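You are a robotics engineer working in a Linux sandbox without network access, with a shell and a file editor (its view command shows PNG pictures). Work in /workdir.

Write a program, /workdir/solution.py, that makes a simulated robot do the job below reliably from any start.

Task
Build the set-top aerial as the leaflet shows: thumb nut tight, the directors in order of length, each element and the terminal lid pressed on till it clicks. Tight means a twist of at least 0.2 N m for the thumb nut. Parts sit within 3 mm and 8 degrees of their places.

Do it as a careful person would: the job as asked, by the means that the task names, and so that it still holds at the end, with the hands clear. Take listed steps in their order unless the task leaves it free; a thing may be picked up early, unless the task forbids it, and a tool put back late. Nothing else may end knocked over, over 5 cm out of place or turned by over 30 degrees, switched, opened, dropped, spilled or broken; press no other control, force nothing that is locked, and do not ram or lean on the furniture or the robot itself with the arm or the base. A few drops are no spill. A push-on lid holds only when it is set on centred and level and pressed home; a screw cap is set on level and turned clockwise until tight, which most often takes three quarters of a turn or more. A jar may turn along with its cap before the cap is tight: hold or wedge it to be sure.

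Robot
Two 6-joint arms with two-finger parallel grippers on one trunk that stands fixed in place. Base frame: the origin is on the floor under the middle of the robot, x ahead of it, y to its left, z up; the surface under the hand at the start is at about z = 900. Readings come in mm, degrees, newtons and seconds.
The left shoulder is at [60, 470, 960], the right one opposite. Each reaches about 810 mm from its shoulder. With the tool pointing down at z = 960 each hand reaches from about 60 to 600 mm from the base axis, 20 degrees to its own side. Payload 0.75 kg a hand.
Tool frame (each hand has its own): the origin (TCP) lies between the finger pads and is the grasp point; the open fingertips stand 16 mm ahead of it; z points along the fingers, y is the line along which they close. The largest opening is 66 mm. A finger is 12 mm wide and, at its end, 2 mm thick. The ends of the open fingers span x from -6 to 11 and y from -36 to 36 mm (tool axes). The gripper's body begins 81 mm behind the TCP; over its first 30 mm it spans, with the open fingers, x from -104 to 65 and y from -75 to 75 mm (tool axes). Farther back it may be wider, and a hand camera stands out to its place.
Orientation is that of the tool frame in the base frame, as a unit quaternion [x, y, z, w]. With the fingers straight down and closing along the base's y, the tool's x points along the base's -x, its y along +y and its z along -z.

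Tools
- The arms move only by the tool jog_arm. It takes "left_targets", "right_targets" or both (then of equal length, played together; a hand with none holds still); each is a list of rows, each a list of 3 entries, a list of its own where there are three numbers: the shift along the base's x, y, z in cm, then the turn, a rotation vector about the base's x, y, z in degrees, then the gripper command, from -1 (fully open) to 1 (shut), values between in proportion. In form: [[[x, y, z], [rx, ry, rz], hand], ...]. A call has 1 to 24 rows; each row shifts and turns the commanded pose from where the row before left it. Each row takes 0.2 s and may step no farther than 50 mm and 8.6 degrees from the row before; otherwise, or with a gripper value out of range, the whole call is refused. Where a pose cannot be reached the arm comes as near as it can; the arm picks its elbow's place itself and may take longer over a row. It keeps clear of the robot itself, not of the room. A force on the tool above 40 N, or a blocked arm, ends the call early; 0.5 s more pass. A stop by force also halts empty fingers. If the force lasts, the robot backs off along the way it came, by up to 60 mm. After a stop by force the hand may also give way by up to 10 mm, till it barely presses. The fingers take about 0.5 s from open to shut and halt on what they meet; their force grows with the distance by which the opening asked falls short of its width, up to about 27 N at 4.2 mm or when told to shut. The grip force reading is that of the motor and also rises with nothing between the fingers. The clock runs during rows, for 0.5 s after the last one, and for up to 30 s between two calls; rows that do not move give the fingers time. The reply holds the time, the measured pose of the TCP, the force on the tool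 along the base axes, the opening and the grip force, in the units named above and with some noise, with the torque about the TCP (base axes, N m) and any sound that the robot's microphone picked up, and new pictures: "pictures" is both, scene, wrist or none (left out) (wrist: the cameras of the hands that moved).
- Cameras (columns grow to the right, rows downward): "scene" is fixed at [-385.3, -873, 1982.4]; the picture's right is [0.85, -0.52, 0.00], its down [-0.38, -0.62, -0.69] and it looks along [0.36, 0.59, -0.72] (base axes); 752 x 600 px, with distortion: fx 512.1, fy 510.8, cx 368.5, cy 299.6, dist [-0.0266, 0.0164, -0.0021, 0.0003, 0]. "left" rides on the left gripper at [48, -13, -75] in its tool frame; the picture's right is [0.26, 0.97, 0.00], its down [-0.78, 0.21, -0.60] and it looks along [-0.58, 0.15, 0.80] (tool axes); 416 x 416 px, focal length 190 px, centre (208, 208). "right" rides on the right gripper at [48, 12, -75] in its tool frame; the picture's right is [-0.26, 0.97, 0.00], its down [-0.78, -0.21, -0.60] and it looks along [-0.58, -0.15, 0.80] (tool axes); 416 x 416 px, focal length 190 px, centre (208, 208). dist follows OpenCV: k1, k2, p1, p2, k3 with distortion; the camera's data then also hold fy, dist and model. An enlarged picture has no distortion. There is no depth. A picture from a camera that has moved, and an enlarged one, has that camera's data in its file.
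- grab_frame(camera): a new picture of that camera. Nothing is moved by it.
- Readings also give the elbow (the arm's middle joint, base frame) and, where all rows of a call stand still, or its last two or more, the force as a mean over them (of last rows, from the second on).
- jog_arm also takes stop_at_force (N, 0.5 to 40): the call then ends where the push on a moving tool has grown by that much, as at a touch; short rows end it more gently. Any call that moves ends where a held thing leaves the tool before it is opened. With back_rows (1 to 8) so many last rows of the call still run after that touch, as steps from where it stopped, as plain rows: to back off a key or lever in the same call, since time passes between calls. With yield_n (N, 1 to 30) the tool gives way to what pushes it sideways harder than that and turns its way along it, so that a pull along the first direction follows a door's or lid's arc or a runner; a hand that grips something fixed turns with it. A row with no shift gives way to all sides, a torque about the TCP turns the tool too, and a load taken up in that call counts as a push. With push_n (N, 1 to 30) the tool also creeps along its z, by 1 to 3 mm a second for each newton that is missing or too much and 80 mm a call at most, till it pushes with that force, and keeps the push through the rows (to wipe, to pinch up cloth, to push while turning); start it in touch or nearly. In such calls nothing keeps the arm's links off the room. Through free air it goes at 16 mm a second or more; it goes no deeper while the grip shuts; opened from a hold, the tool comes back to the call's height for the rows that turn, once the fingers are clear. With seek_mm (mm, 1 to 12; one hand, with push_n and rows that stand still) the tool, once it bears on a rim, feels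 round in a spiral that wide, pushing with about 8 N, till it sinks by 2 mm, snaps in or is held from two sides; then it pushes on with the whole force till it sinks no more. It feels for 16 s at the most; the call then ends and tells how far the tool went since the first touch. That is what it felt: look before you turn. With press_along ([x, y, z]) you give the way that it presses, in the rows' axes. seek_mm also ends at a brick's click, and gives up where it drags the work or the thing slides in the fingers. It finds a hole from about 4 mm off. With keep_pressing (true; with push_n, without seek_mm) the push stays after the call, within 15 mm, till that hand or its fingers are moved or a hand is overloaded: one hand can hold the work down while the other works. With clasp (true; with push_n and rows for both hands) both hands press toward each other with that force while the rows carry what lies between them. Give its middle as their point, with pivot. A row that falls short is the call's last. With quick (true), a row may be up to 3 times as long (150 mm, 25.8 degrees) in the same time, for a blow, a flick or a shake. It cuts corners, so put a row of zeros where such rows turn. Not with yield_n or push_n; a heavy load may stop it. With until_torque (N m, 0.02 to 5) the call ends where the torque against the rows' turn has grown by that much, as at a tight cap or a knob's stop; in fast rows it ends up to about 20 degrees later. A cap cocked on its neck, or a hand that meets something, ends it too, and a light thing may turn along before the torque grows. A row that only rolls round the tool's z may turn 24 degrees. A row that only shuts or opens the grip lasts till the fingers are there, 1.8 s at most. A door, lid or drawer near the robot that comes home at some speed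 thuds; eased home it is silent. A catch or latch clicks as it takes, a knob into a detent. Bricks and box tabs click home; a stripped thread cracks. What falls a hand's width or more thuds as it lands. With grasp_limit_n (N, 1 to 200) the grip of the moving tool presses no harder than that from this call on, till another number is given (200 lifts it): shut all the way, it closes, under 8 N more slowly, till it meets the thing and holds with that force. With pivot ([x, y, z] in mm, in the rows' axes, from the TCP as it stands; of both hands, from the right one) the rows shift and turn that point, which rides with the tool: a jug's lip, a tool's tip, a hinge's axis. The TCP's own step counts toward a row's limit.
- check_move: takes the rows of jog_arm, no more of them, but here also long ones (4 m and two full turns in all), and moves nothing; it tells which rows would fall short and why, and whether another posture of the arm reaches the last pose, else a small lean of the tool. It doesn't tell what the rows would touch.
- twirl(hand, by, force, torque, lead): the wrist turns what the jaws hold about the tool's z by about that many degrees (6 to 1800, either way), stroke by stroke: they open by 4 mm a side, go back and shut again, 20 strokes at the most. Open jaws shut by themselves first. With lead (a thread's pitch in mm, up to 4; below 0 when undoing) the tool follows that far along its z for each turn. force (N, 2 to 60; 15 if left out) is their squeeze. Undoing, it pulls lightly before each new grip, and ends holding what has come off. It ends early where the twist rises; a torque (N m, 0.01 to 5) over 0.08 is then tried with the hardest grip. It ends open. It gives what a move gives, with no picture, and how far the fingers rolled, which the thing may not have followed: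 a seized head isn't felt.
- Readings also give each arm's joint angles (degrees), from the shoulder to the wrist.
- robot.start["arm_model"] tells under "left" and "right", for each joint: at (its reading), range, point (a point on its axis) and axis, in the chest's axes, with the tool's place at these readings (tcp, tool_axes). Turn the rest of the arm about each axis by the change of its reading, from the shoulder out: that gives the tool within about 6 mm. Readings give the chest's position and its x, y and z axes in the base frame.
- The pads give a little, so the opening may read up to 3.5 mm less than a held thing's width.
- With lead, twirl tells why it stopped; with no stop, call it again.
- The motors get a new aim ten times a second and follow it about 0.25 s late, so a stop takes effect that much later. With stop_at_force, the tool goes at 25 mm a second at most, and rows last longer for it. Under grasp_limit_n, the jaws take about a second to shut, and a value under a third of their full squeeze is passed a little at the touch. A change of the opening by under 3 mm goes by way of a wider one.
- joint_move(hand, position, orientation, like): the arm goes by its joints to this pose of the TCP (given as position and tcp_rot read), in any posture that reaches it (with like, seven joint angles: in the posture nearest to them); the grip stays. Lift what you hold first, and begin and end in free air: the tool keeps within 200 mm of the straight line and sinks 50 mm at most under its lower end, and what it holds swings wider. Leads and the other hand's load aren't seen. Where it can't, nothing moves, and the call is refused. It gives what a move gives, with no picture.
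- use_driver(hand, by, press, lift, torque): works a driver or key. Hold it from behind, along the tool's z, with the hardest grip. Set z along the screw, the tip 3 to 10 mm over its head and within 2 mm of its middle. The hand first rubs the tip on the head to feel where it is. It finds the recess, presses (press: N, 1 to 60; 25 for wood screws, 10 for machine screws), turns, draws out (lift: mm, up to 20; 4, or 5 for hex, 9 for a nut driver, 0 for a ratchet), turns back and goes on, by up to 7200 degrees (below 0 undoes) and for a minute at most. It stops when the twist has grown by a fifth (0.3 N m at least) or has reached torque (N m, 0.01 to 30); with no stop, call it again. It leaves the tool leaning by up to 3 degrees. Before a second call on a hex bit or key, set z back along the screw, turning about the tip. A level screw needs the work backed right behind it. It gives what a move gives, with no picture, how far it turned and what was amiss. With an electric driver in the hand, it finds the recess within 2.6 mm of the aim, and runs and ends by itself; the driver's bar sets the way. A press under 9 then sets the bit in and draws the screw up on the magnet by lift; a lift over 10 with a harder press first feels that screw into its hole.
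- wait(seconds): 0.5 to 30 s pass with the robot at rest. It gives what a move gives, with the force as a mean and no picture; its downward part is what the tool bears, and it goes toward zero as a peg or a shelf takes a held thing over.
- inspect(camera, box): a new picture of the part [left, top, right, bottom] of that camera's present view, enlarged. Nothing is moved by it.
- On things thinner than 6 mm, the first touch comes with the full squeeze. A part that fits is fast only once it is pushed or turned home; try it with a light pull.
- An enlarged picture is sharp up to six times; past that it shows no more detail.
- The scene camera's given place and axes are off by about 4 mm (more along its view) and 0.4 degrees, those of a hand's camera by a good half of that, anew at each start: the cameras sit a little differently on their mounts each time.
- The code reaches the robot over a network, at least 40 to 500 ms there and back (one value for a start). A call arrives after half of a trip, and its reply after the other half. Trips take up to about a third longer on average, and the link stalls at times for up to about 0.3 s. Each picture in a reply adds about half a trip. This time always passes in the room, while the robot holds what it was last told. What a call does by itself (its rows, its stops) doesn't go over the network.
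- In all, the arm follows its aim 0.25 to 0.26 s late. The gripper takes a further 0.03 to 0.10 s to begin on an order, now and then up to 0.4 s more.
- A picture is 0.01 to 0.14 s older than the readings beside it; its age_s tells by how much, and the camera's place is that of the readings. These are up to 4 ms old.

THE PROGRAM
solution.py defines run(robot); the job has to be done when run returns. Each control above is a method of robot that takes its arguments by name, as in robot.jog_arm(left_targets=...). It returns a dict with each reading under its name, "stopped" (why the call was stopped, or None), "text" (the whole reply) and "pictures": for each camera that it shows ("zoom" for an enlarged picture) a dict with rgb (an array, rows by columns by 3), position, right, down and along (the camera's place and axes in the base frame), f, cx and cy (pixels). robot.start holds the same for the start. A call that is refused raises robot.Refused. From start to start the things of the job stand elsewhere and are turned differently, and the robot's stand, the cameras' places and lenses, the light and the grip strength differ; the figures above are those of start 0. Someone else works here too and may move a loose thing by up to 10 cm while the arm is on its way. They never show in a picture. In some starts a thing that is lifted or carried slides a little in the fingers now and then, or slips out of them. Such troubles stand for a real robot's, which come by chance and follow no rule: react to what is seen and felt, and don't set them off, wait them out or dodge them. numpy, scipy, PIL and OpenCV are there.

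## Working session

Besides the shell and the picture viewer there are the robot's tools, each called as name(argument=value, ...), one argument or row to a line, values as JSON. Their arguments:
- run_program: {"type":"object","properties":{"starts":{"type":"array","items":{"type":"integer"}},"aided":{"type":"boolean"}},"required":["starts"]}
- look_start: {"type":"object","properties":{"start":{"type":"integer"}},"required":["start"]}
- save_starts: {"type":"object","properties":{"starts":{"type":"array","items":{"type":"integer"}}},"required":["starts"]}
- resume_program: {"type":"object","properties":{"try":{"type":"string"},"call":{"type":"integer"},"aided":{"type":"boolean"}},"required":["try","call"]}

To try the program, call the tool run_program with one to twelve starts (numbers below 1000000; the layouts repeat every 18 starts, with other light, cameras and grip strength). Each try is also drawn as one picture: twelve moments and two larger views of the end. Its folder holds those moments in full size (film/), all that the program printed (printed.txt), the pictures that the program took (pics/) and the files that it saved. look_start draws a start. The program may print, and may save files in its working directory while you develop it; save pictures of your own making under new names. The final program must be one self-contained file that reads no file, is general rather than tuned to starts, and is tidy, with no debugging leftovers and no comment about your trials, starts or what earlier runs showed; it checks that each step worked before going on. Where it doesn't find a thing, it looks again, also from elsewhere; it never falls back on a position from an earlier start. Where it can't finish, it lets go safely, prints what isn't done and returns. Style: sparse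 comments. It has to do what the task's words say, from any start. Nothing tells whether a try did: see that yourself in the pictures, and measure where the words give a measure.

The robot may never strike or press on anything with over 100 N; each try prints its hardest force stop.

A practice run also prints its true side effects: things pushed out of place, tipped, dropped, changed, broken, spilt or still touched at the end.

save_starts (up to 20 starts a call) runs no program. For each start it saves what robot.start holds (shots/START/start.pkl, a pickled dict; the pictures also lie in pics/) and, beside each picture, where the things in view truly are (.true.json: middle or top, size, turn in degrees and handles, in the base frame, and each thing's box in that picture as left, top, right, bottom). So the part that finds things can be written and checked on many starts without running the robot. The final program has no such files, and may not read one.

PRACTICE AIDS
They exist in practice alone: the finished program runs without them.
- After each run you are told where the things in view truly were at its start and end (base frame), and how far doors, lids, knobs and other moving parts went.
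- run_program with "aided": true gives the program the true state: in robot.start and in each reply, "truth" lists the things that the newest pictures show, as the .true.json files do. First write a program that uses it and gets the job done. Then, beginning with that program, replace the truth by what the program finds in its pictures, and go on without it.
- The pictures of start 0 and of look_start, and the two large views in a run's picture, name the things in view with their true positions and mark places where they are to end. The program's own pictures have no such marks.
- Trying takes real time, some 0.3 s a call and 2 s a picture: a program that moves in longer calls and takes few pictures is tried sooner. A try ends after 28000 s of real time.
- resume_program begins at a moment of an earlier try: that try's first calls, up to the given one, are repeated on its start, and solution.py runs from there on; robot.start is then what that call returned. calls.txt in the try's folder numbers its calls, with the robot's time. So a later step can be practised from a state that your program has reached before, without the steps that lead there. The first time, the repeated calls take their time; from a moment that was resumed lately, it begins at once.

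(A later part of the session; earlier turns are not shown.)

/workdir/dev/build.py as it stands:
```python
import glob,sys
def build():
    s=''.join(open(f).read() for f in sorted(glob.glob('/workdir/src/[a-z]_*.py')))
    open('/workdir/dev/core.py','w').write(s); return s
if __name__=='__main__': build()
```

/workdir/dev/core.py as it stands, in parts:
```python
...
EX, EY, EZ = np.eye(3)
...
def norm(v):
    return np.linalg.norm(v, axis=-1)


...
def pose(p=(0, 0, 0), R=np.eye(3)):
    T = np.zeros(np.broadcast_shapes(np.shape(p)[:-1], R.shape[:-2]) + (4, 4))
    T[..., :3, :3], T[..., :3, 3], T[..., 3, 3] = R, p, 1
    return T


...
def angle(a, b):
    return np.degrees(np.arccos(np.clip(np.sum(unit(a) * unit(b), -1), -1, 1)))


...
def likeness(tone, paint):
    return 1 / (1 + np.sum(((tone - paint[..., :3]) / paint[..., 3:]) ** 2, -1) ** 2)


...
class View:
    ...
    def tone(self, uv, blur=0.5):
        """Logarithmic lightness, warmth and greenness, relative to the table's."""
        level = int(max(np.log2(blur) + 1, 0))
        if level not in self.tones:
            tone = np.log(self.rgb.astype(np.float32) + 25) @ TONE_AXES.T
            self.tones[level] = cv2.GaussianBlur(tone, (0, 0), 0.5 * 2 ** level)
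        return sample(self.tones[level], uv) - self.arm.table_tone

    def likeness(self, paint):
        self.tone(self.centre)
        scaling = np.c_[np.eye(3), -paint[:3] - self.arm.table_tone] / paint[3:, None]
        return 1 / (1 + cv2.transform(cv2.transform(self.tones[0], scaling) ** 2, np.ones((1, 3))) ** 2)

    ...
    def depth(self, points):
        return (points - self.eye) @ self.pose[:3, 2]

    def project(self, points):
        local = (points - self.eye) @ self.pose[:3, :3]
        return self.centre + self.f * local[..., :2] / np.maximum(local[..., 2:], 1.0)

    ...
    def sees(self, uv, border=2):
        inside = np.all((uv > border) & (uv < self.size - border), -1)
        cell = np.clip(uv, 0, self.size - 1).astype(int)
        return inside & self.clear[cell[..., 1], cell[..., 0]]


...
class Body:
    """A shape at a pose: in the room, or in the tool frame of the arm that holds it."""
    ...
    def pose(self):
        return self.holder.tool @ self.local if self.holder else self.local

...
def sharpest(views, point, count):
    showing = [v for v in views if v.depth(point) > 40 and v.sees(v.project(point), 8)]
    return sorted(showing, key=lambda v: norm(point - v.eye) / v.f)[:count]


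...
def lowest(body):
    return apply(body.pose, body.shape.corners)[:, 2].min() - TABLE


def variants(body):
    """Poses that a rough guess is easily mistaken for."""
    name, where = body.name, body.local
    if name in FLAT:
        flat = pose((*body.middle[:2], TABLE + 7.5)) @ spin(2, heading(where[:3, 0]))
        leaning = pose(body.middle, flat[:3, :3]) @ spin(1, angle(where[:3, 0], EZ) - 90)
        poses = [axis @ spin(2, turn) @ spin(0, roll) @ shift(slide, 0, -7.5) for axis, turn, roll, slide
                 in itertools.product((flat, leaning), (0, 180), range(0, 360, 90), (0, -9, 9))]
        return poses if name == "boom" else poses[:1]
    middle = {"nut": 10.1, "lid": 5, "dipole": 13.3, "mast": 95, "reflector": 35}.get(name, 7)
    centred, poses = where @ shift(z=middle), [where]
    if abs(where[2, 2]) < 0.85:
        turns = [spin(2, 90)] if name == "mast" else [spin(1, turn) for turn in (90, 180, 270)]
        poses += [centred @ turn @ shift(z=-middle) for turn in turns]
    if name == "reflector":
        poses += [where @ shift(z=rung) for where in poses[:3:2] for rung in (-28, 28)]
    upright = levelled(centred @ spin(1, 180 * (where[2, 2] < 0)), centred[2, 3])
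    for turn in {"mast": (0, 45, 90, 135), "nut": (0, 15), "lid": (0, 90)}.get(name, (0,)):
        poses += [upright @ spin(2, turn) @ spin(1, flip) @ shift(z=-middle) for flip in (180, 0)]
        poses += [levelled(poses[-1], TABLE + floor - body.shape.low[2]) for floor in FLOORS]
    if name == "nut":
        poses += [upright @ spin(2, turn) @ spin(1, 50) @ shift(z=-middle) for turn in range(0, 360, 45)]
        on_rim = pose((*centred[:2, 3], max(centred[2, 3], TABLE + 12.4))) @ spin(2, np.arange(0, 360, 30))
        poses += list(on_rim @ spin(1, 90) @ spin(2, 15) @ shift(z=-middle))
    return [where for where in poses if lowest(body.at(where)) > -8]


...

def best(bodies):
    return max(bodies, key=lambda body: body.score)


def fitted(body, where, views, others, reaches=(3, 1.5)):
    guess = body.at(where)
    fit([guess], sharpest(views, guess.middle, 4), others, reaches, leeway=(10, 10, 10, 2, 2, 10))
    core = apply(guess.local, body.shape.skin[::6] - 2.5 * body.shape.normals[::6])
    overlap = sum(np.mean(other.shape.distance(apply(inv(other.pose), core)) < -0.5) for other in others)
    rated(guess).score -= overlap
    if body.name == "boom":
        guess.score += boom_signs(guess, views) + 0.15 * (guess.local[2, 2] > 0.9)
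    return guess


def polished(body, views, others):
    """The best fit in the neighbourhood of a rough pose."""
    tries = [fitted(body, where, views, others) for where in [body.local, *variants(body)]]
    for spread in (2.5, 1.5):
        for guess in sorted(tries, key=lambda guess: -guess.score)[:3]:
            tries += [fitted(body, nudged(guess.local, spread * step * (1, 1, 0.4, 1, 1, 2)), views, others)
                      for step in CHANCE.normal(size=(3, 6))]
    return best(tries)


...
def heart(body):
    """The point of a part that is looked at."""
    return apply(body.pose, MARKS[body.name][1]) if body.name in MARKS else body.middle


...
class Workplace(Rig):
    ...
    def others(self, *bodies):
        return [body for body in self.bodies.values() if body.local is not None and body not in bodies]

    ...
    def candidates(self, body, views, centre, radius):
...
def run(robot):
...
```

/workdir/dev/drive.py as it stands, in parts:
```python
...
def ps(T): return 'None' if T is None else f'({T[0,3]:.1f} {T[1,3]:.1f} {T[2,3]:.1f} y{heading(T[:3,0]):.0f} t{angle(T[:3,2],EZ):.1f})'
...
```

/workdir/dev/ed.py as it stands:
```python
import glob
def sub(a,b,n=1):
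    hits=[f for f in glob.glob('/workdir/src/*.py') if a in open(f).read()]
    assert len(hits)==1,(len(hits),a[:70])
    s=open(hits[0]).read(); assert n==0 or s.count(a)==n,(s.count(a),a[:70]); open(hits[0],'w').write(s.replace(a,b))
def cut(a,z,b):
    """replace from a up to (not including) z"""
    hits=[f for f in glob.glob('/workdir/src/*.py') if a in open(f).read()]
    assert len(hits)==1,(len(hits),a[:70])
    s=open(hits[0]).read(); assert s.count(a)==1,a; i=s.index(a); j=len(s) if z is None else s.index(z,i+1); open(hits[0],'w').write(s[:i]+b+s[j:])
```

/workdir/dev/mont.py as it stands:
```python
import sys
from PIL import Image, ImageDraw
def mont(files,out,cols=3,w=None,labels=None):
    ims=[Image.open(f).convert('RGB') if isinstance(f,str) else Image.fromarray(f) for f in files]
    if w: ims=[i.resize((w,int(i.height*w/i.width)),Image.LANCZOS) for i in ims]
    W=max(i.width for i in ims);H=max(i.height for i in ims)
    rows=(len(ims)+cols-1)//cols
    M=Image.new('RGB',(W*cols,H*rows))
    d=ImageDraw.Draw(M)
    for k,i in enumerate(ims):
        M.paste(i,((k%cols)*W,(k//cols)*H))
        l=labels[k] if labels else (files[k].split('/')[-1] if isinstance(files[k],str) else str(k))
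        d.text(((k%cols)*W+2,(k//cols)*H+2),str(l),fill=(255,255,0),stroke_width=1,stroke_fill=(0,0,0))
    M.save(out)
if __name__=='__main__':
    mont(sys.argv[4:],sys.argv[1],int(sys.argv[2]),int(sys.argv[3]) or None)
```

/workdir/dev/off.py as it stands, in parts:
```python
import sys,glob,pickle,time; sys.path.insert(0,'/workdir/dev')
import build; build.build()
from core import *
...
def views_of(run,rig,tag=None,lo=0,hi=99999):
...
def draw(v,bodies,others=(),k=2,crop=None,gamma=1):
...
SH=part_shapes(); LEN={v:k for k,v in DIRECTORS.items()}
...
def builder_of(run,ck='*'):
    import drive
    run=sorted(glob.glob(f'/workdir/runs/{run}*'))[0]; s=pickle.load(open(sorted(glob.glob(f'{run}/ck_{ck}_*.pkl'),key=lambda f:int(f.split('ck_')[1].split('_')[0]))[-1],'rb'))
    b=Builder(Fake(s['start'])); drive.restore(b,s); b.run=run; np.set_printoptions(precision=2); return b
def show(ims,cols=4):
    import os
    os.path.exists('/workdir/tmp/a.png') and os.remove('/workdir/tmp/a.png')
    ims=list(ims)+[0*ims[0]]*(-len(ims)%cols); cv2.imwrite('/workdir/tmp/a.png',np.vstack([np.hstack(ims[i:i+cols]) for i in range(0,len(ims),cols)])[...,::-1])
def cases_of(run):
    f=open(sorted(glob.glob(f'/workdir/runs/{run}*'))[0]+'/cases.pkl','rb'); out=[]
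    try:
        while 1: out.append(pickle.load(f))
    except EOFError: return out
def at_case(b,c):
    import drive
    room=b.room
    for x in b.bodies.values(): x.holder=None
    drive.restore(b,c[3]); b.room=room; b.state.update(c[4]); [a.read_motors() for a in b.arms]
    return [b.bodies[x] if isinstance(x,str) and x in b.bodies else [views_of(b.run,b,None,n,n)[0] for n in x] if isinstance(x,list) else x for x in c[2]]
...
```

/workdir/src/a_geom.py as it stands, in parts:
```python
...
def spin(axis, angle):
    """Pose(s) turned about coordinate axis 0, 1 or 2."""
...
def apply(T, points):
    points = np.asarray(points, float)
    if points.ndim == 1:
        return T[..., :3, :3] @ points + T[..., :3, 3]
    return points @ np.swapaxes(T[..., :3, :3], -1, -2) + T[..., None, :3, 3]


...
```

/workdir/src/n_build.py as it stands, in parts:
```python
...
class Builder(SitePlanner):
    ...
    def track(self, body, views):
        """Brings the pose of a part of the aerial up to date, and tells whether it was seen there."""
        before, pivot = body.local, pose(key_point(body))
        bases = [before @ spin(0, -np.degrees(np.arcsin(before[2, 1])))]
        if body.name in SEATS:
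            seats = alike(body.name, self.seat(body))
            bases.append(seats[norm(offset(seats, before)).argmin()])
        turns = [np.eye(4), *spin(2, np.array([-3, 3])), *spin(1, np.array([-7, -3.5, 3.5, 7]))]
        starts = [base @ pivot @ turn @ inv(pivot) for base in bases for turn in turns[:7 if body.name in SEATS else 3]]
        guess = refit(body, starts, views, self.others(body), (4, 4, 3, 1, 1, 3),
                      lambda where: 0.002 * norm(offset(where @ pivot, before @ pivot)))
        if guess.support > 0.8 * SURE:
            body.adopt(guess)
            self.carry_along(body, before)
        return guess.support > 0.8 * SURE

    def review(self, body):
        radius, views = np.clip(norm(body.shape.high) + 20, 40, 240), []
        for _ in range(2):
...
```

```bash
cd /workdir; f=runs/034_start206/log.txt; awk '/DROP reflector/{f=1} /GAVE UP/{f=0} f' $f | grep "reflector" | grep "^<\|PRINT" | cut -c1-170 | head -14; echo; f=runs/034_start215/log.txt; awk '/DROP yellow/{f=1} /GAVE UP/{f=0} f' $f | grep "yellow" | grep "^<\|PRINT" | cut -c1-170 | head -60
```

```text
PRINT Trying again: the reflector slipped out of the fingers.
<  examine reflector [] -> True (505.5 -468.2 925.3 y6 t89.8) s0.76 [true d[ 6.7  7.2 -1.6] y-178 t90.0] 4s
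< locate reflector ->   4s
PRINT Trying again: no grasp serves for the reflector.
<  examine reflector [] -> True (504.8 -467.8 927.4 y4 t90.1) s0.69 [true d[6.  7.6 0.3] y-178 t90.0] 
PRINT Trying again: no grasp serves for the reflector.
<  examine reflector [] -> True (505.0 -468.2 927.0 y3 t90.3) s0.74 [true d[ 6.4  7.2 -0.1] y-178 t90.0] 
PRINT Trying again: no grasp serves for the reflector.
<  examine reflector [] -> True (504.9 -467.8 927.3 y4 t90.1) s0.68 [true d[6.2 7.6 0.2] y-178 t90.0] 
PRINT Trying again: no grasp serves for the reflector.
<  examine reflector [] -> True (505.0 -467.8 926.6 y8 t89.6) s0.68 [true d[ 6.2  7.6 -0.2] y-178 t90.0] 
PRINT Trying again: no grasp serves for the reflector.
<  examine reflector [] -> True (504.9 -467.8 927.2 y3 t90.3) s0.64 [true d[6.1 7.5 0. ] y-178 t90.0] 
PRINT Trying again: no grasp serves for the reflector.

PRINT Trying again: the yellow slipped out of the fingers.
<  examine yellow [] -> False (458.5 113.1 1087.7 y-97 t16.1) s0.47 [true d[-48.2 -95.8 167.6] y120 t166.0] 3s
<  examine yellow [v825 v827 v828 v830 v833] 0.10 -> True (507.2 203.4 910.9 y-60 t11.1) s0.60 [true d[ 1.7 -5.7 -9.1] y120 t166.0] 
< locate yellow ->   9s
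<  grip left yellow (0.0 -3.2 19.5 y90 t180.0) 18 ->  (507.7 202.8 910.5 y-60 t11.4) s0.60 [true d[ 1.1 -5.3 -9.5] y120 t168.0] 
<   meeting yellow <(364,)> -> [(360.6 111.9 1014.4 y-126 t152.8) 202]  
<   feel yellow [v852 v854] ->  (358.0 105.5 1006.0 y148 t25.2) s0.44 [true d[ 2.3 -5.5 -2.7] y-31 t153.0] 
<   feel yellow [v856 v857] ->  (356.9 105.5 1006.1 y148 t26.2) s0.37 [true d[ 2.2 -5.4 -2.7] y-31 t153.0] 
<  hand_over yellow <(364,)> -> 202  3s
<   meeting yellow <(364,)> -> [(298.6 116.6 1036.6 y-168 t126.2) 20]  
<   feel yellow [v867 v869] ->  (332.4 144.8 1018.1 y125 t24.3) s0.41 [true d[ 4.8 -7.4 -6.6] y-54 t156.0] 
<   feel yellow [v871 v872] ->  (324.1 138.5 1019.1 y125 t24.0) s0.41 [true d[ -3.5 -13.7  -4.1] y-54 t156.0] 
<  hand_over yellow <(364,)> -> 20  3s
< fetch yellow <(2, 364)> -> 20  6s
<  carry yellow <(2, 4, 4)> -> 1  
<    feel yellow [v881 v883] ->  (410.0 -32.2 1054.6 y63 t1.5) s0.29 [true d[ 1.  -5.3 -0.4] y62 t179.0] 
<   watch yellow 1 -> True (410.0 -32.3 1054.7 y63 t1.4) s0.29 [true d[ 1.  -5.3 -0.3] y62 t179.0] 2s
<    feel yellow [v885 v887 v890] ->  (421.3 -32.5 1032.6 y62 t7.1) s0.26 [true d[-0.5 -4.7 -0.9] y62 t179.0] 
<   watch yellow 2 -> True (421.3 -32.7 1032.6 y62 t7.0) s0.28 [true d[-0.5 -4.9 -0.9] y62 t179.0] 2s
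<    feel yellow [v892 v894 v897] ->  (422.3 -33.6 1031.0 y61 t8.1) s0.35 [true d[ 1.  -6.5 -9. ] y62 t172.0] 
<   watch yellow 2 -> True (422.4 -33.9 1031.8 y60 t8.2) s0.36 [true d[ 1.1 -6.7 -8.3] y62 t172.0] 3s
<    feel yellow [v899 v901 v904] ->  (422.6 -33.2 1040.3 y64 t2.2) s0.33 [true d[ 0.5 -5.2 -8.7] y64 t179.0] 
<   watch yellow 2 -> True (423.1 -33.6 1041.0 y64 t2.2) s0.33 [true d[ 1.  -5.6 -8. ] y64 t179.0] 3s
<  line_up yellow 0 -> (425.4 -36.0 1047.1 y152 t139.0)  11s
<  lower yellow (425.4 -36.0 1047.1 y152 t139.0) -> True (423.1 -31.9 1024.4 y63 t1.5) s0.33 [true d[ 1.  -4.9 -8.1] y62 t179.0] 
<  press yellow 10 -> False (422.0 -28.6 1021.6 y63 t2.0) s0.33 [true d[ 0.  -5.5 -7.9] y62 t177.0] 
<   feel yellow [v918 v921 v923] ->  (420.5 -27.5 1029.8 y62 t10.5) s0.29 [true d[-0.1 -4.6 -0.7] y63 t177.0] 2s
<  watch yellow -> True (420.5 -27.4 1029.9 y62 t10.3) s0.30 [true d[-0.1 -4.6 -0.6] y63 t177.0] 4s
<    feel yellow [v925 v927] ->  (419.7 -31.7 1041.6 y63 t1.4) s0.35 [true d[-1.3 -4.7 -9.4] y62 t180.0] 
<   watch yellow 1 -> True (419.6 -31.5 1041.7 y63 t1.4) s0.34 [true d[-1.4 -4.6 -9.3] y62 t180.0] 2s
<  line_up yellow 1 -> (426.4 -37.5 1048.5 y152 t137.7)  2s
<  lower yellow (426.4 -37.5 1048.5 y152 t137.7) -> True (421.6 -33.8 1024.8 y62 t1.5) s0.34 [true d[-0.5 -3.8 -9.7] y62 t179.0] 
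<  press yellow 10 -> False (421.8 -29.4 1019.8 y62 t2.3) s0.34 [true d[ -0.1  -4.3 -10.2] y62 t177.0] 
<   feel yellow [v939 v940 v943] ->  (421.6 -30.7 1021.4 y62 t3.4) s0.37 [true d[-0.3 -5.7 -9.1] y62 t177.0] 2s
<  watch yellow -> True (421.8 -30.6 1021.6 y62 t3.4) s0.32 [true d[-0.1 -5.5 -8.9] y62 t177.0] 4s
< insert yellow ->  (421.8 -30.6 1021.6 y62 t3.4) s0.32 [true d[  0.9  -0.5 -12.4] y62 t179.0] 21s
<  track yellow [v947 v950] -> True (420.5 -37.7 1024.6 y61 t6.0) s0.40 [true d[-0.4 -7.5 -9.4] y62 t179.0] 
< review yellow -> True  2s
<  grip left yellow (0.0 4.6 19.0 y90 t140.0) 18 ->  (421.3 -36.3 1025.6 y61 t1.6) s0.40 [true d[ 1.3 -5.3 -7.4] y62 t180.0] 
<  press yellow 15 -> False (419.9 -31.2 1021.9 y62 t1.7) s0.40 [true d[ 1.  -5.2 -8.1] y63 t178.0] 
PRINT Trying again: the yellow has not clicked.
<  track yellow [v983 v985] -> True (418.1 -38.3 1025.0 y61 t1.8) s0.43 [true d[ 0.1 -6.4 -8.5] y62 t179.0] 
< review yellow -> True  2s
PRINT Trying again: the yellow is not where it was.
<  track yellow [v1002 v1004] -> True (419.0 -38.5 1024.1 y61 t1.5) s0.39 [true d[ 1.  -6.5 -9.4] y62 t179.0] 
< review yellow -> True  
PRINT Trying again: the yellow is not where it was.
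<  track yellow [v1023 v1025] -> True (418.4 -38.5 1025.2 y61 t1.9) s0.41 [true d[ 0.4 -6.6 -8.3] y62 t179.0] 
< review yellow -> True  
PRINT Trying again: the yellow is not where it was.
<  track yellow [v1044 v1046] -> True (418.8 -38.2 1025.4 y61 t1.5) s0.45 [true d[ 0.8 -6.2 -8.1] y62 t179.0] 
< review yellow -> True  
<  grip left yellow (0.0 6.4 18.0 y90 t130.0) 18 ->  (420.0 -35.9 1027.4 y63 t2.1) s0.45 [true d[ 0.9 -4.9 -7.1] y62 t179.0] 
<  press yellow 15 -> False (418.6 -31.0 1022.1 y63 t2.4) s0.45 [true d[ 0.6 -5.9 -7.4] y63 t177.0] 
PRINT Trying again: the yellow has not clicked.
<  track yellow [v1079 v1081] -> True (418.2 -38.9 1025.6 y61 t1.1) s0.45 [true d[ 0.2 -6.9 -7.9] y62 t179.0] 
< review yellow -> True  
PRINT Trying again: the yellow is not where it was.
<  track yellow [v1099 v1101] -> True (418.8 -39.0 1024.9 y62 t1.8) s0.44 [true d[ 0.8 -7.1 -8.6] y62 t179.0] 
< review yellow -> True  
```

```bash
cd /workdir/dev; cat ../src/d_shape.py; cat > t3.py <<'E'
from off import *
from drive import ps
ims=[]
for run,name in(('034_start202','orange'),('034_start209','red'),('034_start215','yellow')):
    b=builder_of(run); C=cases_of(run)
    G=[c for c in C if c[1]=='grip' and c[2][1]==name and c[5][name][0]['tilt']>30]
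    for c in (G[0],G[-1]) if run.endswith('202') else G[:1]:
        at_case(b,c); x=b.bodies[name]; V=views_of(b.run,b,None,c[0]-6,c[0])[-2:]
        print(run,c[0],ps(x.pose),[v.n for v in V])
        for v in V:
            u=v.project(x.middle); h=30*v.f/v.depth(x.middle); k=2
            for im in(cv2.resize(v.rgb,None,fx=2,fy=2,interpolation=cv2.INTER_CUBIC),draw(v,[x])):
                ims.append(cv2.resize(im[max(0,int(k*(u[1]-h))):int(k*(u[1]+h)),max(0,int(k*(u[0]-h))):int(k*(u[0]+h))],(260,260)))
show(ims,4)
E
python t3.py
```

```text
# ---------------------------------------------------------------- shapes

CONTOUR, RIM, ROD, CREASE = 1.0, 0.9, 0.7, 0.4


def block(*sides):
    """Corners of a box; each side is a centred length or a span."""
    return np.array(list(itertools.product(*[(-s / 2, s / 2) if np.isscalar(s) else s for s in sides])), float)


def ring(radius, count, *heights, start=0.0):
    turns = np.radians(start + np.arange(count) * 360 / count)
    return np.array([(radius * np.cos(t), radius * np.sin(t), z) for z in heights for t in turns])


def frame(width, depth, z, x=0.0):
    return np.array([(x + i * width / 2, j * depth / 2, z) for i, j in ((1, 1), (-1, 1), (-1, -1), (1, -1))])


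def between(a, b, step):
    count = max(1, int(norm(b - a) / step + 0.47))
    return a + (b - a) * (np.arange(count)[:, None] + 0.5) / count


def thinned(points, step):
    return points[np.unique(np.floor(points / step), axis=0, return_index=True)[1]]


class Shape:
    """Convex solids (paint, corners, edge rounding), rods (paint, end, end, radius) and level rims of holes."""

    def __init__(self, solids, rods=(), rims=(), step=2.5):
        self.step, self.planes, self.corners, edges, skin = step, [], [], [], []
        for paint, corners, rounding in solids:
            hull = self.add_solid(paint, corners, skin)
            normals, creases = hull.equations[:, :3], {}
            for face, neighbours in enumerate(hull.neighbors):
                for other in neighbours[normals[neighbours] @ normals[face] < 0.995]:
                    creases[tuple(np.intersect1d(hull.simplices[face], hull.simplices[other]))] = normals[[face, other]]
            for (i, j), (m, n) in sorted(creases.items()):
                inset = rounding * (m + n) / (1 + m @ n)
                edges += [(p - inset, unit(corners[j] - corners[i]), m, n, rounding, PAINTS[paint])
                          for p in between(corners[i], corners[j], step)]
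        for paint, a, b, radius in rods:
            a, b = np.array(a, float), np.array(b, float)
            section = ring(radius, 8, 0) @ swing(EZ, b - a).T
            self.add_solid(paint, np.r_[a + section, b + section], skin)
            edges += [(p, unit(b - a), 0 * a, 0 * a, radius, PAINTS[paint]) for p in between(a, b, 1.5 * step)]
        for rim in rims:
            edges += [(p, unit(b - a), EZ, EZ, 0, PAINTS[solids[0][0]])
                      for a, b in zip(rim, np.roll(rim, 1, 0)) for p in between(a, b, 2)]
        self.planes, self.corners = np.array(self.planes), np.concatenate(self.corners)
        edges = [np.array(column, float) for column in zip(*edges)]
        self.edges = self.uncovered(edges, edges[4])
        self.skin, self.normals, self.paints = self.uncovered([np.concatenate(column) for column in zip(*skin)])
        self.low, self.high = self.corners.min(0), self.corners.max(0)
        self.cloud = thinned(np.r_[self.corners, self.edges[0], self.skin], step + 1)
        self.balls = np.pad(thinned(np.r_[self.corners, self.edges[0]], 9), ((0, 0), (0, 1)), constant_values=0.5)

    def add_solid(self, paint, corners, skin):
        hull, chance = ConvexHull(corners), np.random.default_rng(0)
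        self.planes.append(np.resize(np.unique(hull.equations.round(5) + 0, axis=0), (26, 4)))
        self.corners.append(corners)
        triangles = corners[hull.simplices]
        areas = np.cumsum(norm(np.cross(triangles[:, 1] - triangles[:, 0], triangles[:, 2] - triangles[:, 0]))) / 2
        faces = np.searchsorted(areas, np.arange(0, areas[-1], 1.5 * self.step ** 2))
        points = np.einsum("nk,nki->ni", chance.dirichlet((1, 1, 1), len(faces)), triangles[faces])
        skin.append((points + 0.1 * hull.equations[faces, :3], hull.equations[faces, :3], [PAINTS[paint]] * len(faces)))
        return hull

    def uncovered(self, columns, depth=0):
        free = self.distance(columns[0]) > -0.05 - depth
        return [column[free] for column in columns]

    def heights(self, points):
        flat = self.planes.reshape(-1, 4)
        return (points @ flat[:, :3].T + flat[:, 3]).reshape(points.shape[:-1] + self.planes.shape[:2])

    def distance(self, points):
        return self.heights(points).max(-1).min(-1)

    def hides(self, points, eye, grow=-0.5):
        """Which lines of sight from the eye to the points cross the shape."""
        start, end = self.heights(points) - grow, self.heights(eye) - grow
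        cut = start / (start - end + 1e-9)
        enter = np.where(start > 0, np.where(end > 0, 2, cut), 0).max(-1)
        return (enter < np.where((end > 0) & (start <= 0), cut, 1).min(-1)).any(-1)

    def outline(self, eye):
        """Edge points as seen from the eye(s), their directions, and their kinds, which are also their weights."""
        points, along, m, n, radius, _ = self.edges
        sight = unit(eye[..., None, :] - points)
        a, b, bend = np.sum(m * sight, -1), np.sum(n * sight, -1), np.sum(m * n, -1)
        across = unit(np.cross(along, sight))
        outward = np.where(np.sum(across * (m + n), -1) < 0, -1, 1)[..., None]
        kind = np.select([norm(m) + 0 * a == 0, a * b <= 0, np.minimum(a, b) < 0.2, bend > 0.999, bend < 0.75],
                         [ROD, CONTOUR, 0, RIM, CREASE])
        bulge = np.select([kind[..., None] == ROD, kind[..., None] == CONTOUR], [sight, across * outward], unit(m + n))
        return points + radius[:, None] * bulge, along * outward, kindTraceback (most recent call last):
  File "/workdir/dev/t3.py", line 5, in <module>
    b=builder_of(run); C=cases_of(run)
  File "/workdir/dev/off.py", line 69, in builder_of
    b=Builder(Fake(s['start'])); drive.restore(b,s); b.run=run; np.set_printoptions(precision=2); return b
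                                 ~~~~~~~~~~~~~^^^^^
  File "/workdir/dev/drive.py", line 29, in restore
    b.room,b.tight,b.clicks=s['room'],s['tight'],s.get('clicks',sum(n in CLICKING for n in s['fitted'])); b.fitted=[b.bodies[n] for n in s['fitted']]
           ^^^^^^^
AttributeError: property 'tight' of 'Builder' object has no setter
```

View /workdir/tmp/a.png

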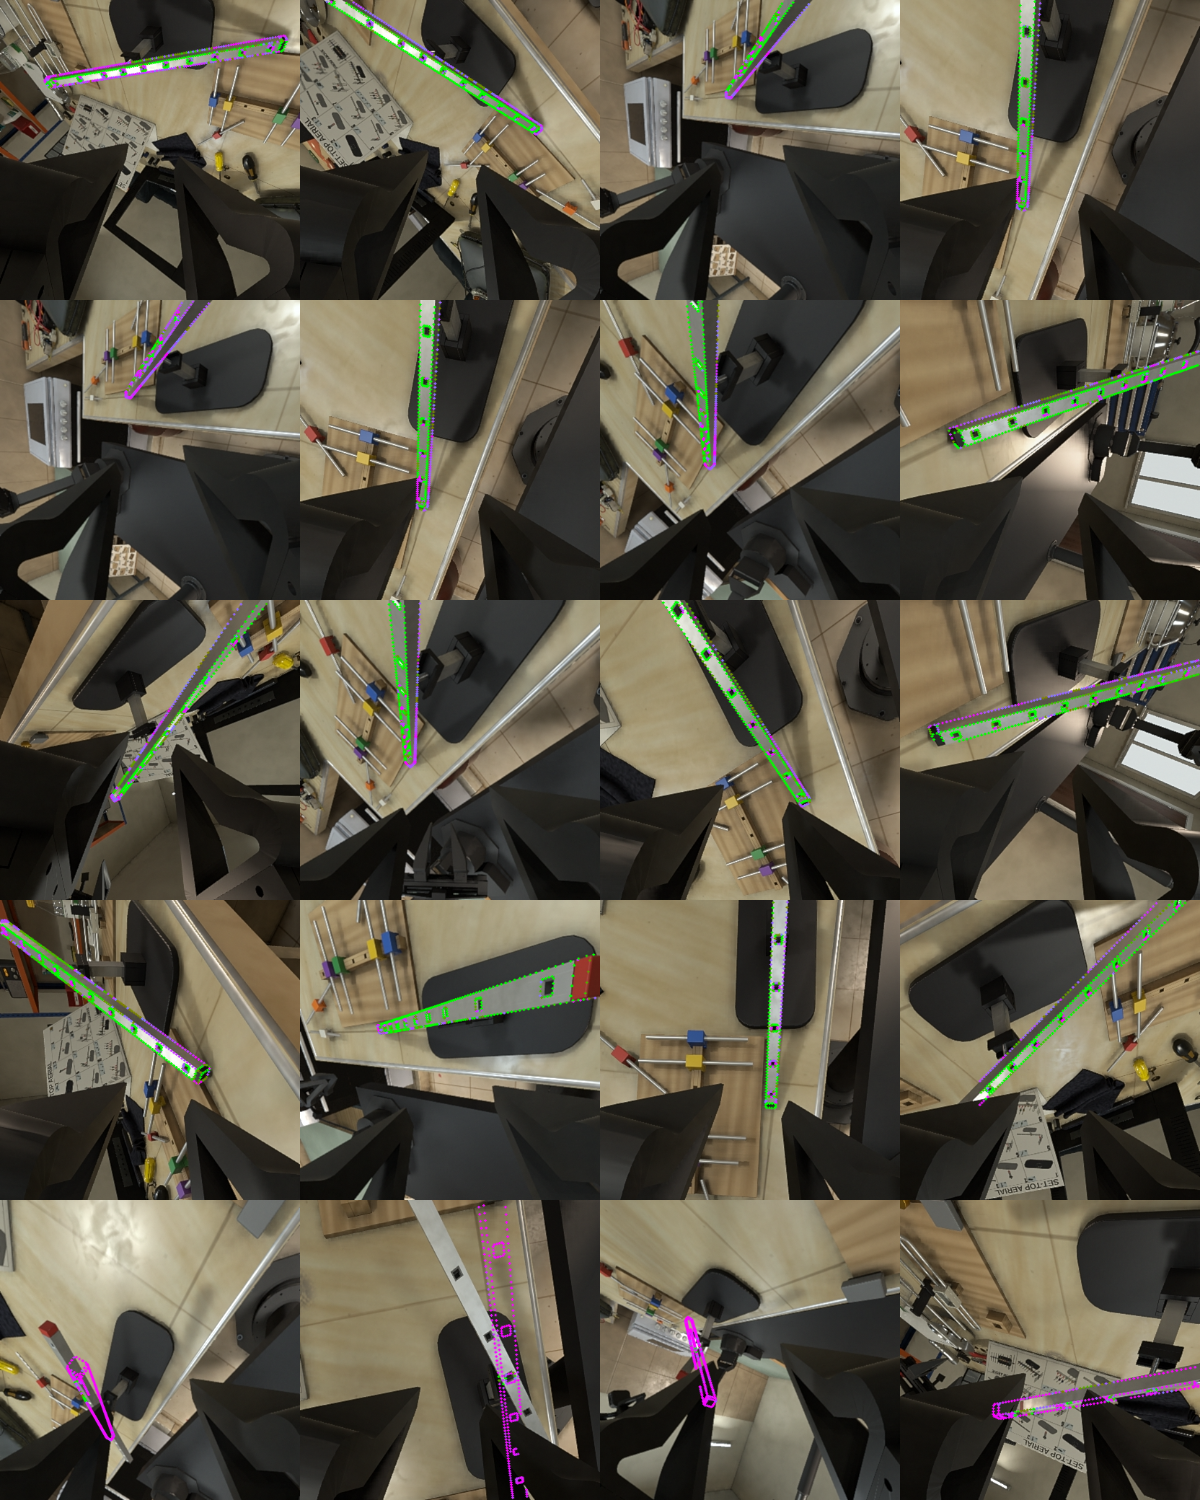

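```bash
cd /workdir/dev; sed -i "s/b.room,b.tight,b.clicks=s\['room'\],s\['tight'\],/b.room,b.felt,b.clicks=s['room'],[1.0*s['tight']],/" drive.py; grep -n "\.tight" *.py | cut -c1-100; python t3.py
```

```text
core.py:2545:            if self.tight:
core.py:2560:            arm.settle(pose(above[:3, 3] + 12 * self.tight * EZ, arm.tool[:3, :3]), 3.5
core.py:2579:                self.persist(self.tighten)
core.py:2595:        undone = builder.remaining() + ["tightening the nut"] * (not builder.tight)
drive.py:22:      bodies={n:(x.local,x.support) for n,x in b.bodies.items()},room=b.room,fitted=[x.n
drive.py:115:        if 'set_foot' not in resume: Builder.set_foot=lambda self:'tighten' in resume a
034_start202 760 (459.6 226.2 914.7 y57 t14.1) [758, 760]
034_start202 927 (349.0 300.9 911.1 y-104 t23.3) [925, 927]
034_start209 284 (293.2 207.4 911.6 y113 t52.5) [282, 284]
034_start215 840 (507.2 203.4 910.9 y-60 t11.1) [837, 840]
```

View /workdir/tmp/a.png

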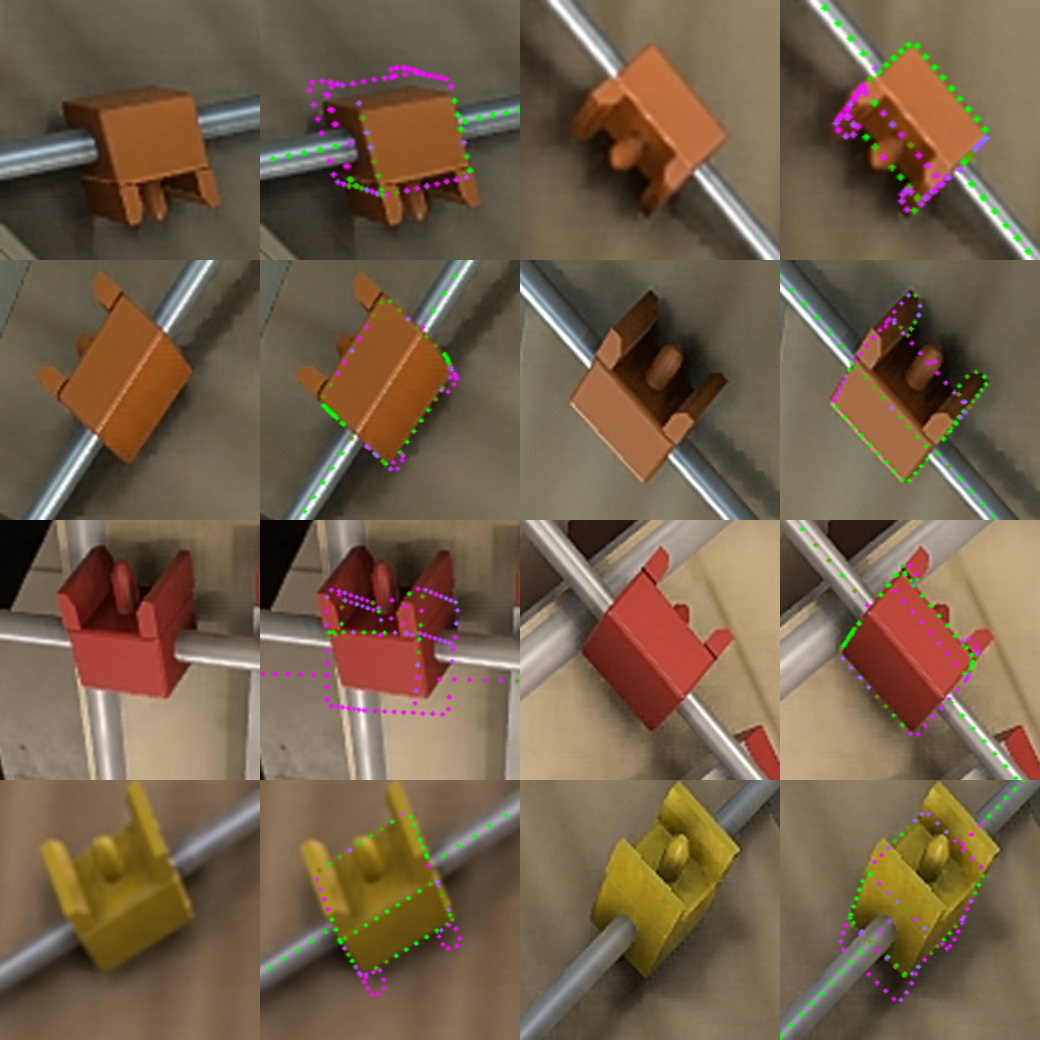

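```bash
cd /workdir/dev; cat > t4.py <<'E'
"""offline: polished() on recorded examine cases, against the true tilt"""
from off import *
from drive import ps
import os
cv2.setNumThreads(1)
def load(pattern):
    out=[]
    for run in sorted(glob.glob('/workdir/runs/'+pattern)):
        C=cases_of(os.path.basename(run)); seen=set()
        for c,nx in zip(C,C[1:]):
            name=c[2][0]
            if c[1]!='examine' or name not in nx[5] or name=='foot': continue
            t=nx[5][name][0]; mid=np.array([*t['centre'][:2],np.mean(t['foot_top_z'])]); x=Body(name,SH[name],c[3]['bodies'][name][0])
            if norm(x.middle-mid)<30: out.append((os.path.basename(run),c,t,mid))
    return out
if __name__=='__main__':
    K=load(sys.argv[1]); k,n=map(int,sys.argv[2].split('/')); lo=float(sys.argv[3]); hi=float(sys.argv[4]); last=None; bad=cnt=0
    for run,c,t,mid in [x for x in K if lo<=x[2]['tilt']<hi][k::n]:
        if run!=last: b=builder_of(run); last=run
        c=(*c[:2],c[2][:1],*c[3:]); x,=at_case(b,c); V=views_of(b.run,b,None,c[0]+1,c[0]+12)[:2]; t0=time.time()
        g=polished(x,V,b.others(x)); e=angle(g.pose[:3,2],EZ)-t['tilt']; wrong=abs(e)>12; bad+=wrong; cnt+=1
        if wrong or min(g.support,g.score)<.46 or '-v' in sys.argv: print(run[9:],c[0],x.name,ps(g.pose),f's{g.support:.2f} sc{g.score:.2f} true t{t["tilt"]:.0f} d{g.middle-mid}','WRONG'*int(wrong),f'{time.time()-t0:.1f}s',flush=True)
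    print(bad,'wrong of',cnt)
E
export OMP_NUM_THREADS=1; (python t4.py '034*' 0/2 20 200 > ../tmp/o0 &  python t4.py '034*' 1/2 20 200 > ../tmp/o1; wait); cat ../tmp/o0 ../tmp/o1
```

```text
201 849 orange (495.4 -10.5 908.7 y125 t0.8) s0.38 sc0.46 true t79 d[ 3.36 -4.5  -0.28] WRONG 0.6s
202 851 orange (369.2 266.9 914.5 y52 t6.9) s0.35 sc0.33 true t82 d[-2.65  3.13 -3.  ] WRONG 0.5s
209 191 red (293.8 207.8 908.7 y92 t3.0) s0.27 sc0.35 true t90 d[ 4.75 -4.31 -0.29] WRONG 0.5s
209 217 red (293.7 208.5 907.5 y96 t12.9) s0.41 sc0.42 true t90 d[ 4.36 -3.89 -1.56] WRONG 0.5s
209 280 red (293.5 205.7 911.2 y108 t40.2) s0.33 sc0.33 true t90 d[ 4.56 -7.88  1.59] WRONG 0.6s
209 297 red (291.5 201.8 909.4 y104 t1.8) s0.24 sc0.32 true t90 d[  2.44 -10.21   0.4 ] WRONG 0.5s
209 312 red (293.0 200.3 915.7 y-77 t1.3) s0.24 sc0.32 true t90 d[  3.99 -11.65   6.65] WRONG 0.5s
209 338 red (293.9 206.5 905.2 y94 t7.7) s0.36 sc0.34 true t90 d[ 4.54 -5.61 -3.85] WRONG 0.5s
209 1036 red (481.5 551.1 909.4 y-104 t2.7) s0.23 sc0.31 true t90 d[ 3.4  -0.85  2.89] WRONG 0.5s
9 wrong of 22
202 778 orange (461.3 223.9 915.9 y51 t3.5) s0.40 sc0.48 true t84 d[-4.53  1.01 -1.64] WRONG 0.6s
202 923 orange (346.8 296.0 914.3 y73 t8.0) s0.41 sc0.42 true t90 d[-8.49 -7.85 -1.72] WRONG 0.5s
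209 178 red (293.9 202.7 907.6 y105 t3.2) s0.27 sc0.35 true t90 d[ 4.79 -9.26 -1.39] WRONG 0.5s
209 204 red (294.1 206.1 907.9 y86 t0.4) s0.18 sc0.26 true t90 d[ 5.13 -5.91 -1.08] WRONG 0.5s
209 264 red (292.6 207.4 915.5 y-73 t177.3) s0.34 sc0.33 true t90 d[ 3.71 -4.49  1.52] WRONG 0.5s
209 286 red (293.4 207.3 911.3 y113 t53.0) s0.40 sc0.39 true t90 d[ 4.52 -6.68  1.33] WRONG 0.5s
209 308 red (293.5 206.6 906.8 y-85 t10.4) s0.36 sc0.31 true t90 d[ 4.07 -5.33 -2.24] WRONG 0.5s
209 325 red (293.0 208.6 908.4 y88 t0.3) s0.33 sc0.41 true t90 d[ 3.99 -3.43 -0.63] WRONG 0.5s
209 389 red (295.0 200.3 909.1 y104 t3.5) s0.30 sc0.38 true t90 d[  5.84 -11.69   0.11] WRONG 0.5s
215 607 white (276.2 256.2 908.9 y166 t0.3) s0.24 sc0.32 true t90 d[ 4.15 -2.85  1.42] WRONG 0.5s
215 835 yellow (507.3 203.0 910.8 y-60 t9.7) s0.59 sc0.49 true t166 d[ 1.76 -6.   -9.28] WRONG 0.4s
11 wrong of 22
```

```bash
cd /workdir/dev; python - <<'E'
from ed import *
sub('''    if abs(where[2, 2]) < 0.85:
        turns = [spin(2, 90)] if name == "mast" else [spin(1, turn) for turn in (90, 180, 270)]
''','''    if abs(where[2, 2]) < 0.85 or name in DIRECTORS:
        turns = [spin(2, 90)] if name == "mast" else spin(1, np.arange(0, 360, 30 if name in DIRECTORS else 90)[1:])
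''')
sub('''def best(bodies):''','''def overlap_of_paint(director, views):
    """How well a director's saddle covers the patches of its paint, and nothing else."""
    saddle = apply(director.pose, director.shape.cloud[np.abs(director.shape.cloud[:, 1]) < 12.1])
    grid, both, either = np.mgrid[-24:25:1.5, -24:25:1.5].reshape(2, -1).T, 0, 1
    for view in views:
        scale = view.f / view.depth(director.middle)
        uv = view.project(director.middle) + scale * grid
        uv = uv[view.sees(uv)]
        painted = likeness(view.tone(uv), np.float32(PAINTS[director.name])) > 0.25
        covered = cKDTree(view.project(saddle)).query(uv)[0] < 1.3 * scale
        both, either = both + np.sum(painted & covered), either + np.sum(painted | covered)
    return both / either


def best(bodies):''')
sub('''    guess = body.at(where)
    fit([guess], sharpest(views, guess.middle, 4), others, reaches, leeway=(10, 10, 10, 2, 2, 10))
''','''    guess = body.at(where)
    near = sharpest(views, guess.middle, 4)
    fit([guess], near, others, reaches, leeway=(10, 10, 10, 2, 2, 10))
''')
sub('''    return guess


def polished''','''    elif body.name in DIRECTORS:
        guess.score += 0.5 * (overlap_of_paint(guess, near) - 0.7)
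    return guess


def polished''')
cut('''    tries = [fitted(body, where, views, others) for where in [body.local, *variants(body)]]''','''        for guess in sorted(tries''','''    tries = [fitted(body, body.local, views, others)]
    for spread in (2.5, 1.5):
        tries += [fitted(body, where, views, others) for where in variants(best(tries) if len(tries) > 1 else body)]
''')
E
head -12 ../src/a_geom.py; grep -n "KDTree" ../src/*.py | head -3
```

```text
"""Builds the set-top aerial with two arms.

The arms calibrate themselves from their hand cameras, every part is located by fitting
its shape to pictures, and each fitting is watched and checked before the next one.
Units: mm, degrees, newtons.
"""
import contextlib
import copy
import functools
import itertools

import cv2
../src/a_geom.py:16:from scipy.spatial import ConvexHull, cKDTree
../src/h_find.py:260:        covered = cKDTree(view.project(saddle)).query(uv)[0] < 1.3 * scale
../src/i_room.py:86:        self.tree = cKDTree(np.concatenate(skins))
```

```bash
cd /workdir/dev; python build.py; sed -i 's/^import build; build.build()/import os,build; os.environ.get("NB") or build.build()/' off.py; export NB=1 OMP_NUM_THREADS=1; (python t4.py '034*' 0/2 20 200 -v > ../tmp/o0 &  python t4.py '034*' 1/2 20 200 -v > ../tmp/o1; wait); cat ../tmp/o0 ../tmp/o1 | sort
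```

```text
201 710 orange (487.3 -7.0 911.5 y104 t76.0) s0.51 sc0.44 true t78 d[ 1.95 -3.72  0.13]  1.1s
201 725 orange (487.3 -6.7 911.4 y107 t77.7) s0.64 sc0.58 true t78 d[ 1.96 -3.49 -0.11]  1.1s
201 740 orange (487.5 -6.5 911.2 y104 t78.7) s0.63 sc0.56 true t78 d[ 2.18 -3.29 -0.31]  1.1s
201 754 orange (487.3 -6.7 911.3 y104 t79.1) s0.67 sc0.64 true t78 d[ 1.99 -3.5  -0.25]  1.1s
201 769 orange (487.8 -6.7 910.8 y107 t76.2) s0.57 sc0.51 true t78 d[ 2.45 -3.44 -0.57]  1.1s
201 784 orange (487.3 -6.5 911.4 y107 t77.8) s0.66 sc0.61 true t78 d[ 2.02 -3.28 -0.09]  1.1s
201 799 orange (487.1 -7.0 911.6 y107 t77.6) s0.63 sc0.60 true t78 d[ 1.81 -3.74  0.14]  1.1s
201 845 yellow (456.4 62.0 908.8 y-2 t91.4) s0.61 sc0.56 true t90 d[ 2.14 -3.27 -0.71]  1.1s
201 849 orange (495.3 -10.4 908.7 y124 t0.6) s0.38 sc0.40 true t79 d[ 3.33 -4.43 -0.26] WRONG 1.1s
201 883 yellow (455.2 62.5 909.0 y-2 t91.7) s0.51 sc0.46 true t90 d[ 1.93 -3.67 -0.55]  1.0s
202 180 mast (449.6 -220.7 916.2 y-107 t85.4) s0.57 sc0.57 true t86 d[-4.43 -0.33 -0.8 ]  1.0s
202 778 orange (458.8 221.2 919.0 y99 t81.3) s0.68 sc0.64 true t84 d[-5.79  0.27 -0.63]  1.1s
202 851 orange (369.2 267.9 914.9 y52 t2.9) s0.33 sc0.29 true t82 d[-2.86  4.05 -2.63] WRONG 1.2s
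202 923 orange (349.4 305.5 917.8 y162 t89.9) s0.71 sc0.66 true t90 d[-6.3  -0.88 -0.7 ]  1.1s
204 301 nut (433.9 -166.8 920.3 y32 t91.1) s0.71 sc0.71 true t90 d[0.21 3.5  0.11]  1.3s
204 48 dipole (301.9 -59.4 911.4 y150 t52.5) s0.72 sc0.72 true t53 d[-0.37  3.54 -0.63]  0.8s
206 527 reflector (504.8 -467.8 927.3 y4 t90.2) s0.69 sc0.69 true t90 d[6.05 7.56 0.2 ]  0.9s
206 545 reflector (505.2 -468.3 926.8 y2 t90.4) s0.74 sc0.74 true t90 d[ 6.54  7.13 -0.45]  0.9s
206 559 reflector (505.0 -467.8 927.2 y3 t90.2) s0.68 sc0.68 true t90 d[6.28 7.53 0.06]  0.9s
206 574 reflector (505.2 -467.8 926.4 y8 t89.6) s0.68 sc0.68 true t90 d[ 6.4   7.53 -0.4 ]  1.0s
206 590 reflector (504.9 -467.9 927.0 y4 t90.1) s0.64 sc0.64 true t90 d[ 6.2   7.48 -0.07]  0.9s
206 606 reflector (505.0 -467.7 926.5 y5 t90.1) s0.67 sc0.67 true t90 d[ 6.26  7.64 -0.52]  1.0s
206 896 yellow (480.1 198.8 918.9 y68 t80.6) s0.62 sc0.51 true t82 d[-1.88  6.41 -0.19]  1.1s
209 1036 red (483.5 546.5 908.4 y118 t90.8) s0.64 sc0.61 true t90 d[ 5.91 -3.02 -0.65]  1.2s
209 178 red (294.0 202.9 907.3 y104 t3.9) s0.28 sc0.26 true t90 d[ 4.88 -9.05 -1.69] WRONG 1.2s
209 191 red (293.6 207.6 908.5 y92 t3.0) s0.28 sc0.30 true t90 d[ 4.48 -4.51 -0.51] WRONG 1.1s
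209 204 red (293.5 208.2 907.6 y92 t1.1) s0.27 sc0.27 true t90 d[ 4.52 -3.88 -1.37] WRONG 0.6s
209 217 red (293.7 208.5 907.5 y96 t12.9) s0.41 sc0.37 true t90 d[ 4.36 -3.89 -1.56] WRONG 1.1s
209 264 red (292.8 212.8 910.6 y-170 t90.6) s0.66 sc0.28 true t90 d[ 4.17 -1.65 -0.97]  0.6s
209 280 red (292.6 210.9 911.0 y119 t66.6) s0.39 sc0.26 true t90 d[ 3.81 -3.42  0.48] WRONG 1.1s
209 286 red (292.9 209.7 912.9 y154 t82.6) s0.46 sc0.29 true t90 d[ 4.22 -4.71  1.72]  1.1s
209 297 red (291.3 211.3 912.9 y148 t89.1) s0.33 sc0.25 true t90 d[ 2.96 -3.11  1.46]  1.2s
209 308 red (292.9 212.6 910.8 y-2 t87.9) s0.61 sc0.25 true t90 d[ 4.24 -1.91 -0.64]  0.9s
209 312 red (291.3 202.6 916.3 y-78 t21.1) s0.37 sc0.21 true t90 d[  2.57 -10.23   7.08] WRONG 1.2s
209 325 red (293.0 208.6 908.4 y88 t0.3) s0.33 sc0.34 true t90 d[ 3.99 -3.43 -0.63] WRONG 1.1s
209 338 red (292.0 212.5 916.4 y-97 t123.5) s0.38 sc0.29 true t90 d[ 3.28 -1.6   3.55] WRONG 1.1s
209 389 red (292.6 210.7 912.0 y-163 t90.3) s0.37 sc0.33 true t90 d[ 4.19 -3.76  0.49]  1.1s
209 604 boom (314.5 313.0 906.3 y-93 t89.8) s0.82 sc0.86 true t180 d[ 3.97 -0.31 -1.21] WRONG 2.7s
209 719 nut (490.1 -111.3 915.7 y-94 t179.8) s0.77 sc0.77 true t180 d[ 2.11 -3.29  0.75]  1.2s
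211 602 reflector (428.2 -198.3 911.5 y110 t61.3) s0.61 sc0.61 true t62 d[-5.77  0.47  0.64]  1.0s
212 101 red (544.2 -143.0 921.9 y-144 t91.1) s0.55 sc0.48 true t90 d[5.06 4.59 0.85]  1.1s
215 607 white (275.1 253.8 907.6 y161 t2.6) s0.23 sc0.25 true t90 d[ 3.1  -5.07  0.05] WRONG 1.2s
215 660 red (334.2 156.1 916.2 y-43 t171.0) s0.52 sc0.48 true t170 d[ 2.13 -4.5  -0.27]  1.1s
215 835 yellow (509.2 203.3 924.4 y121 t171.8) s0.52 sc0.47 true t166 d[ 2.86 -5.9  -0.6 ]  1.2s
4 wrong of 22
8 wrong of 22
```

```bash
cd /workdir/dev; cat > t5.py <<'E'
from t4 import *
ims=[]
for run,n in[a.split(':') for a in sys.argv[1:]]:
    run='034_start'+run; b=builder_of(run); c=[c for c in cases_of(run) if c[0]==int(n) and c[1]=='examine'][0]
    c=(*c[:2],c[2][:1],*c[3:]); x,=at_case(b,c); V=views_of(b.run,b,None,c[0]+1,c[0]+12)[:2]
    g=polished(x,V,b.others(x)); print(run,n,ps(g.pose),g.support,g.score,overlap_of_paint(g,V),lowest(g))
    for h in b.candidates(x,V,heart(x),60)[:1]: h=polished(h,V,b.others(x)); print('   ',ps(h.pose),h.support,h.score,overlap_of_paint(h,V))
    for v in V:
        u=v.project(x.middle); h=40*v.f/v.depth(x.middle); k=2; L=v.likeness(np.float32(PAINTS[x.name]))
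        for im in(draw(v,[g]),cv2.resize((np.dstack([L,L,L>.25])*255).astype(np.uint8),None,fx=2,fy=2)):
            ims.append(cv2.resize(im[max(0,int(k*(u[1]-h))):int(k*(u[1]+h)),max(0,int(k*(u[0]-h))):int(k*(u[0]+h))],(220,220)))
show(ims,4)
E
python t5.py 201:849 202:851 209:264 209:217 215:607 215:835
```

```text
034_start201 849 (495.3 -10.5 908.6 y125 t0.4) 0.39375716530266414 0.40956531247743416 0.5716162943495401 -0.3641591247337601
    (493.1 -7.3 911.5 y89 t80.3) 0.5925121485611108 0.5566832715557632 0.6283422459893048
034_start202 851 (368.5 268.1 915.2 y53 t2.7) 0.3197195049808348 0.32560185792201124 0.5517647058823529 6.1260957311798165
    (365.3 261.6 919.4 y-176 t83.7) 0.706037270803312 0.6690862043039394 0.6260978670012547
034_start209 264 (292.8 212.8 910.6 y-170 t90.5) 0.6503406852823485 0.2780828071658577 0.6308100929614874 -13.255430819907815
    (292.0 213.4 909.8 y-173 t89.2) 0.4227957268278924 0.32883774475629163 0.6174142480211082
034_start209 217 (293.7 208.5 907.5 y96 t12.9) 0.41305793035605765 0.3704645000711544 0.6040540540540541 -3.15401524373101
    (292.1 211.6 910.1 y-168 t90.0) 0.4606864837191052 0.3757622402240345 0.6158940397350994
034_start215 607 (274.8 247.9 909.6 y166 t0.6) 0.22631288595457505 0.2058047558732742 0.49898373983739835 0.542382281130358
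    (277.9 252.9 908.9 y-95 t89.3) 0.5258218782507305 0.43259327586719853 0.5135427952329361
034_start215 835 (509.1 203.3 924.3 y121 t171.8) 0.5059359112634878 0.46194684022523647 0.6120218579234973 2.80619575790854
    (509.9 202.2 924.3 y119 t165.3) 0.6518634797016457 0.5967352745734407 0.5897435897435898
```

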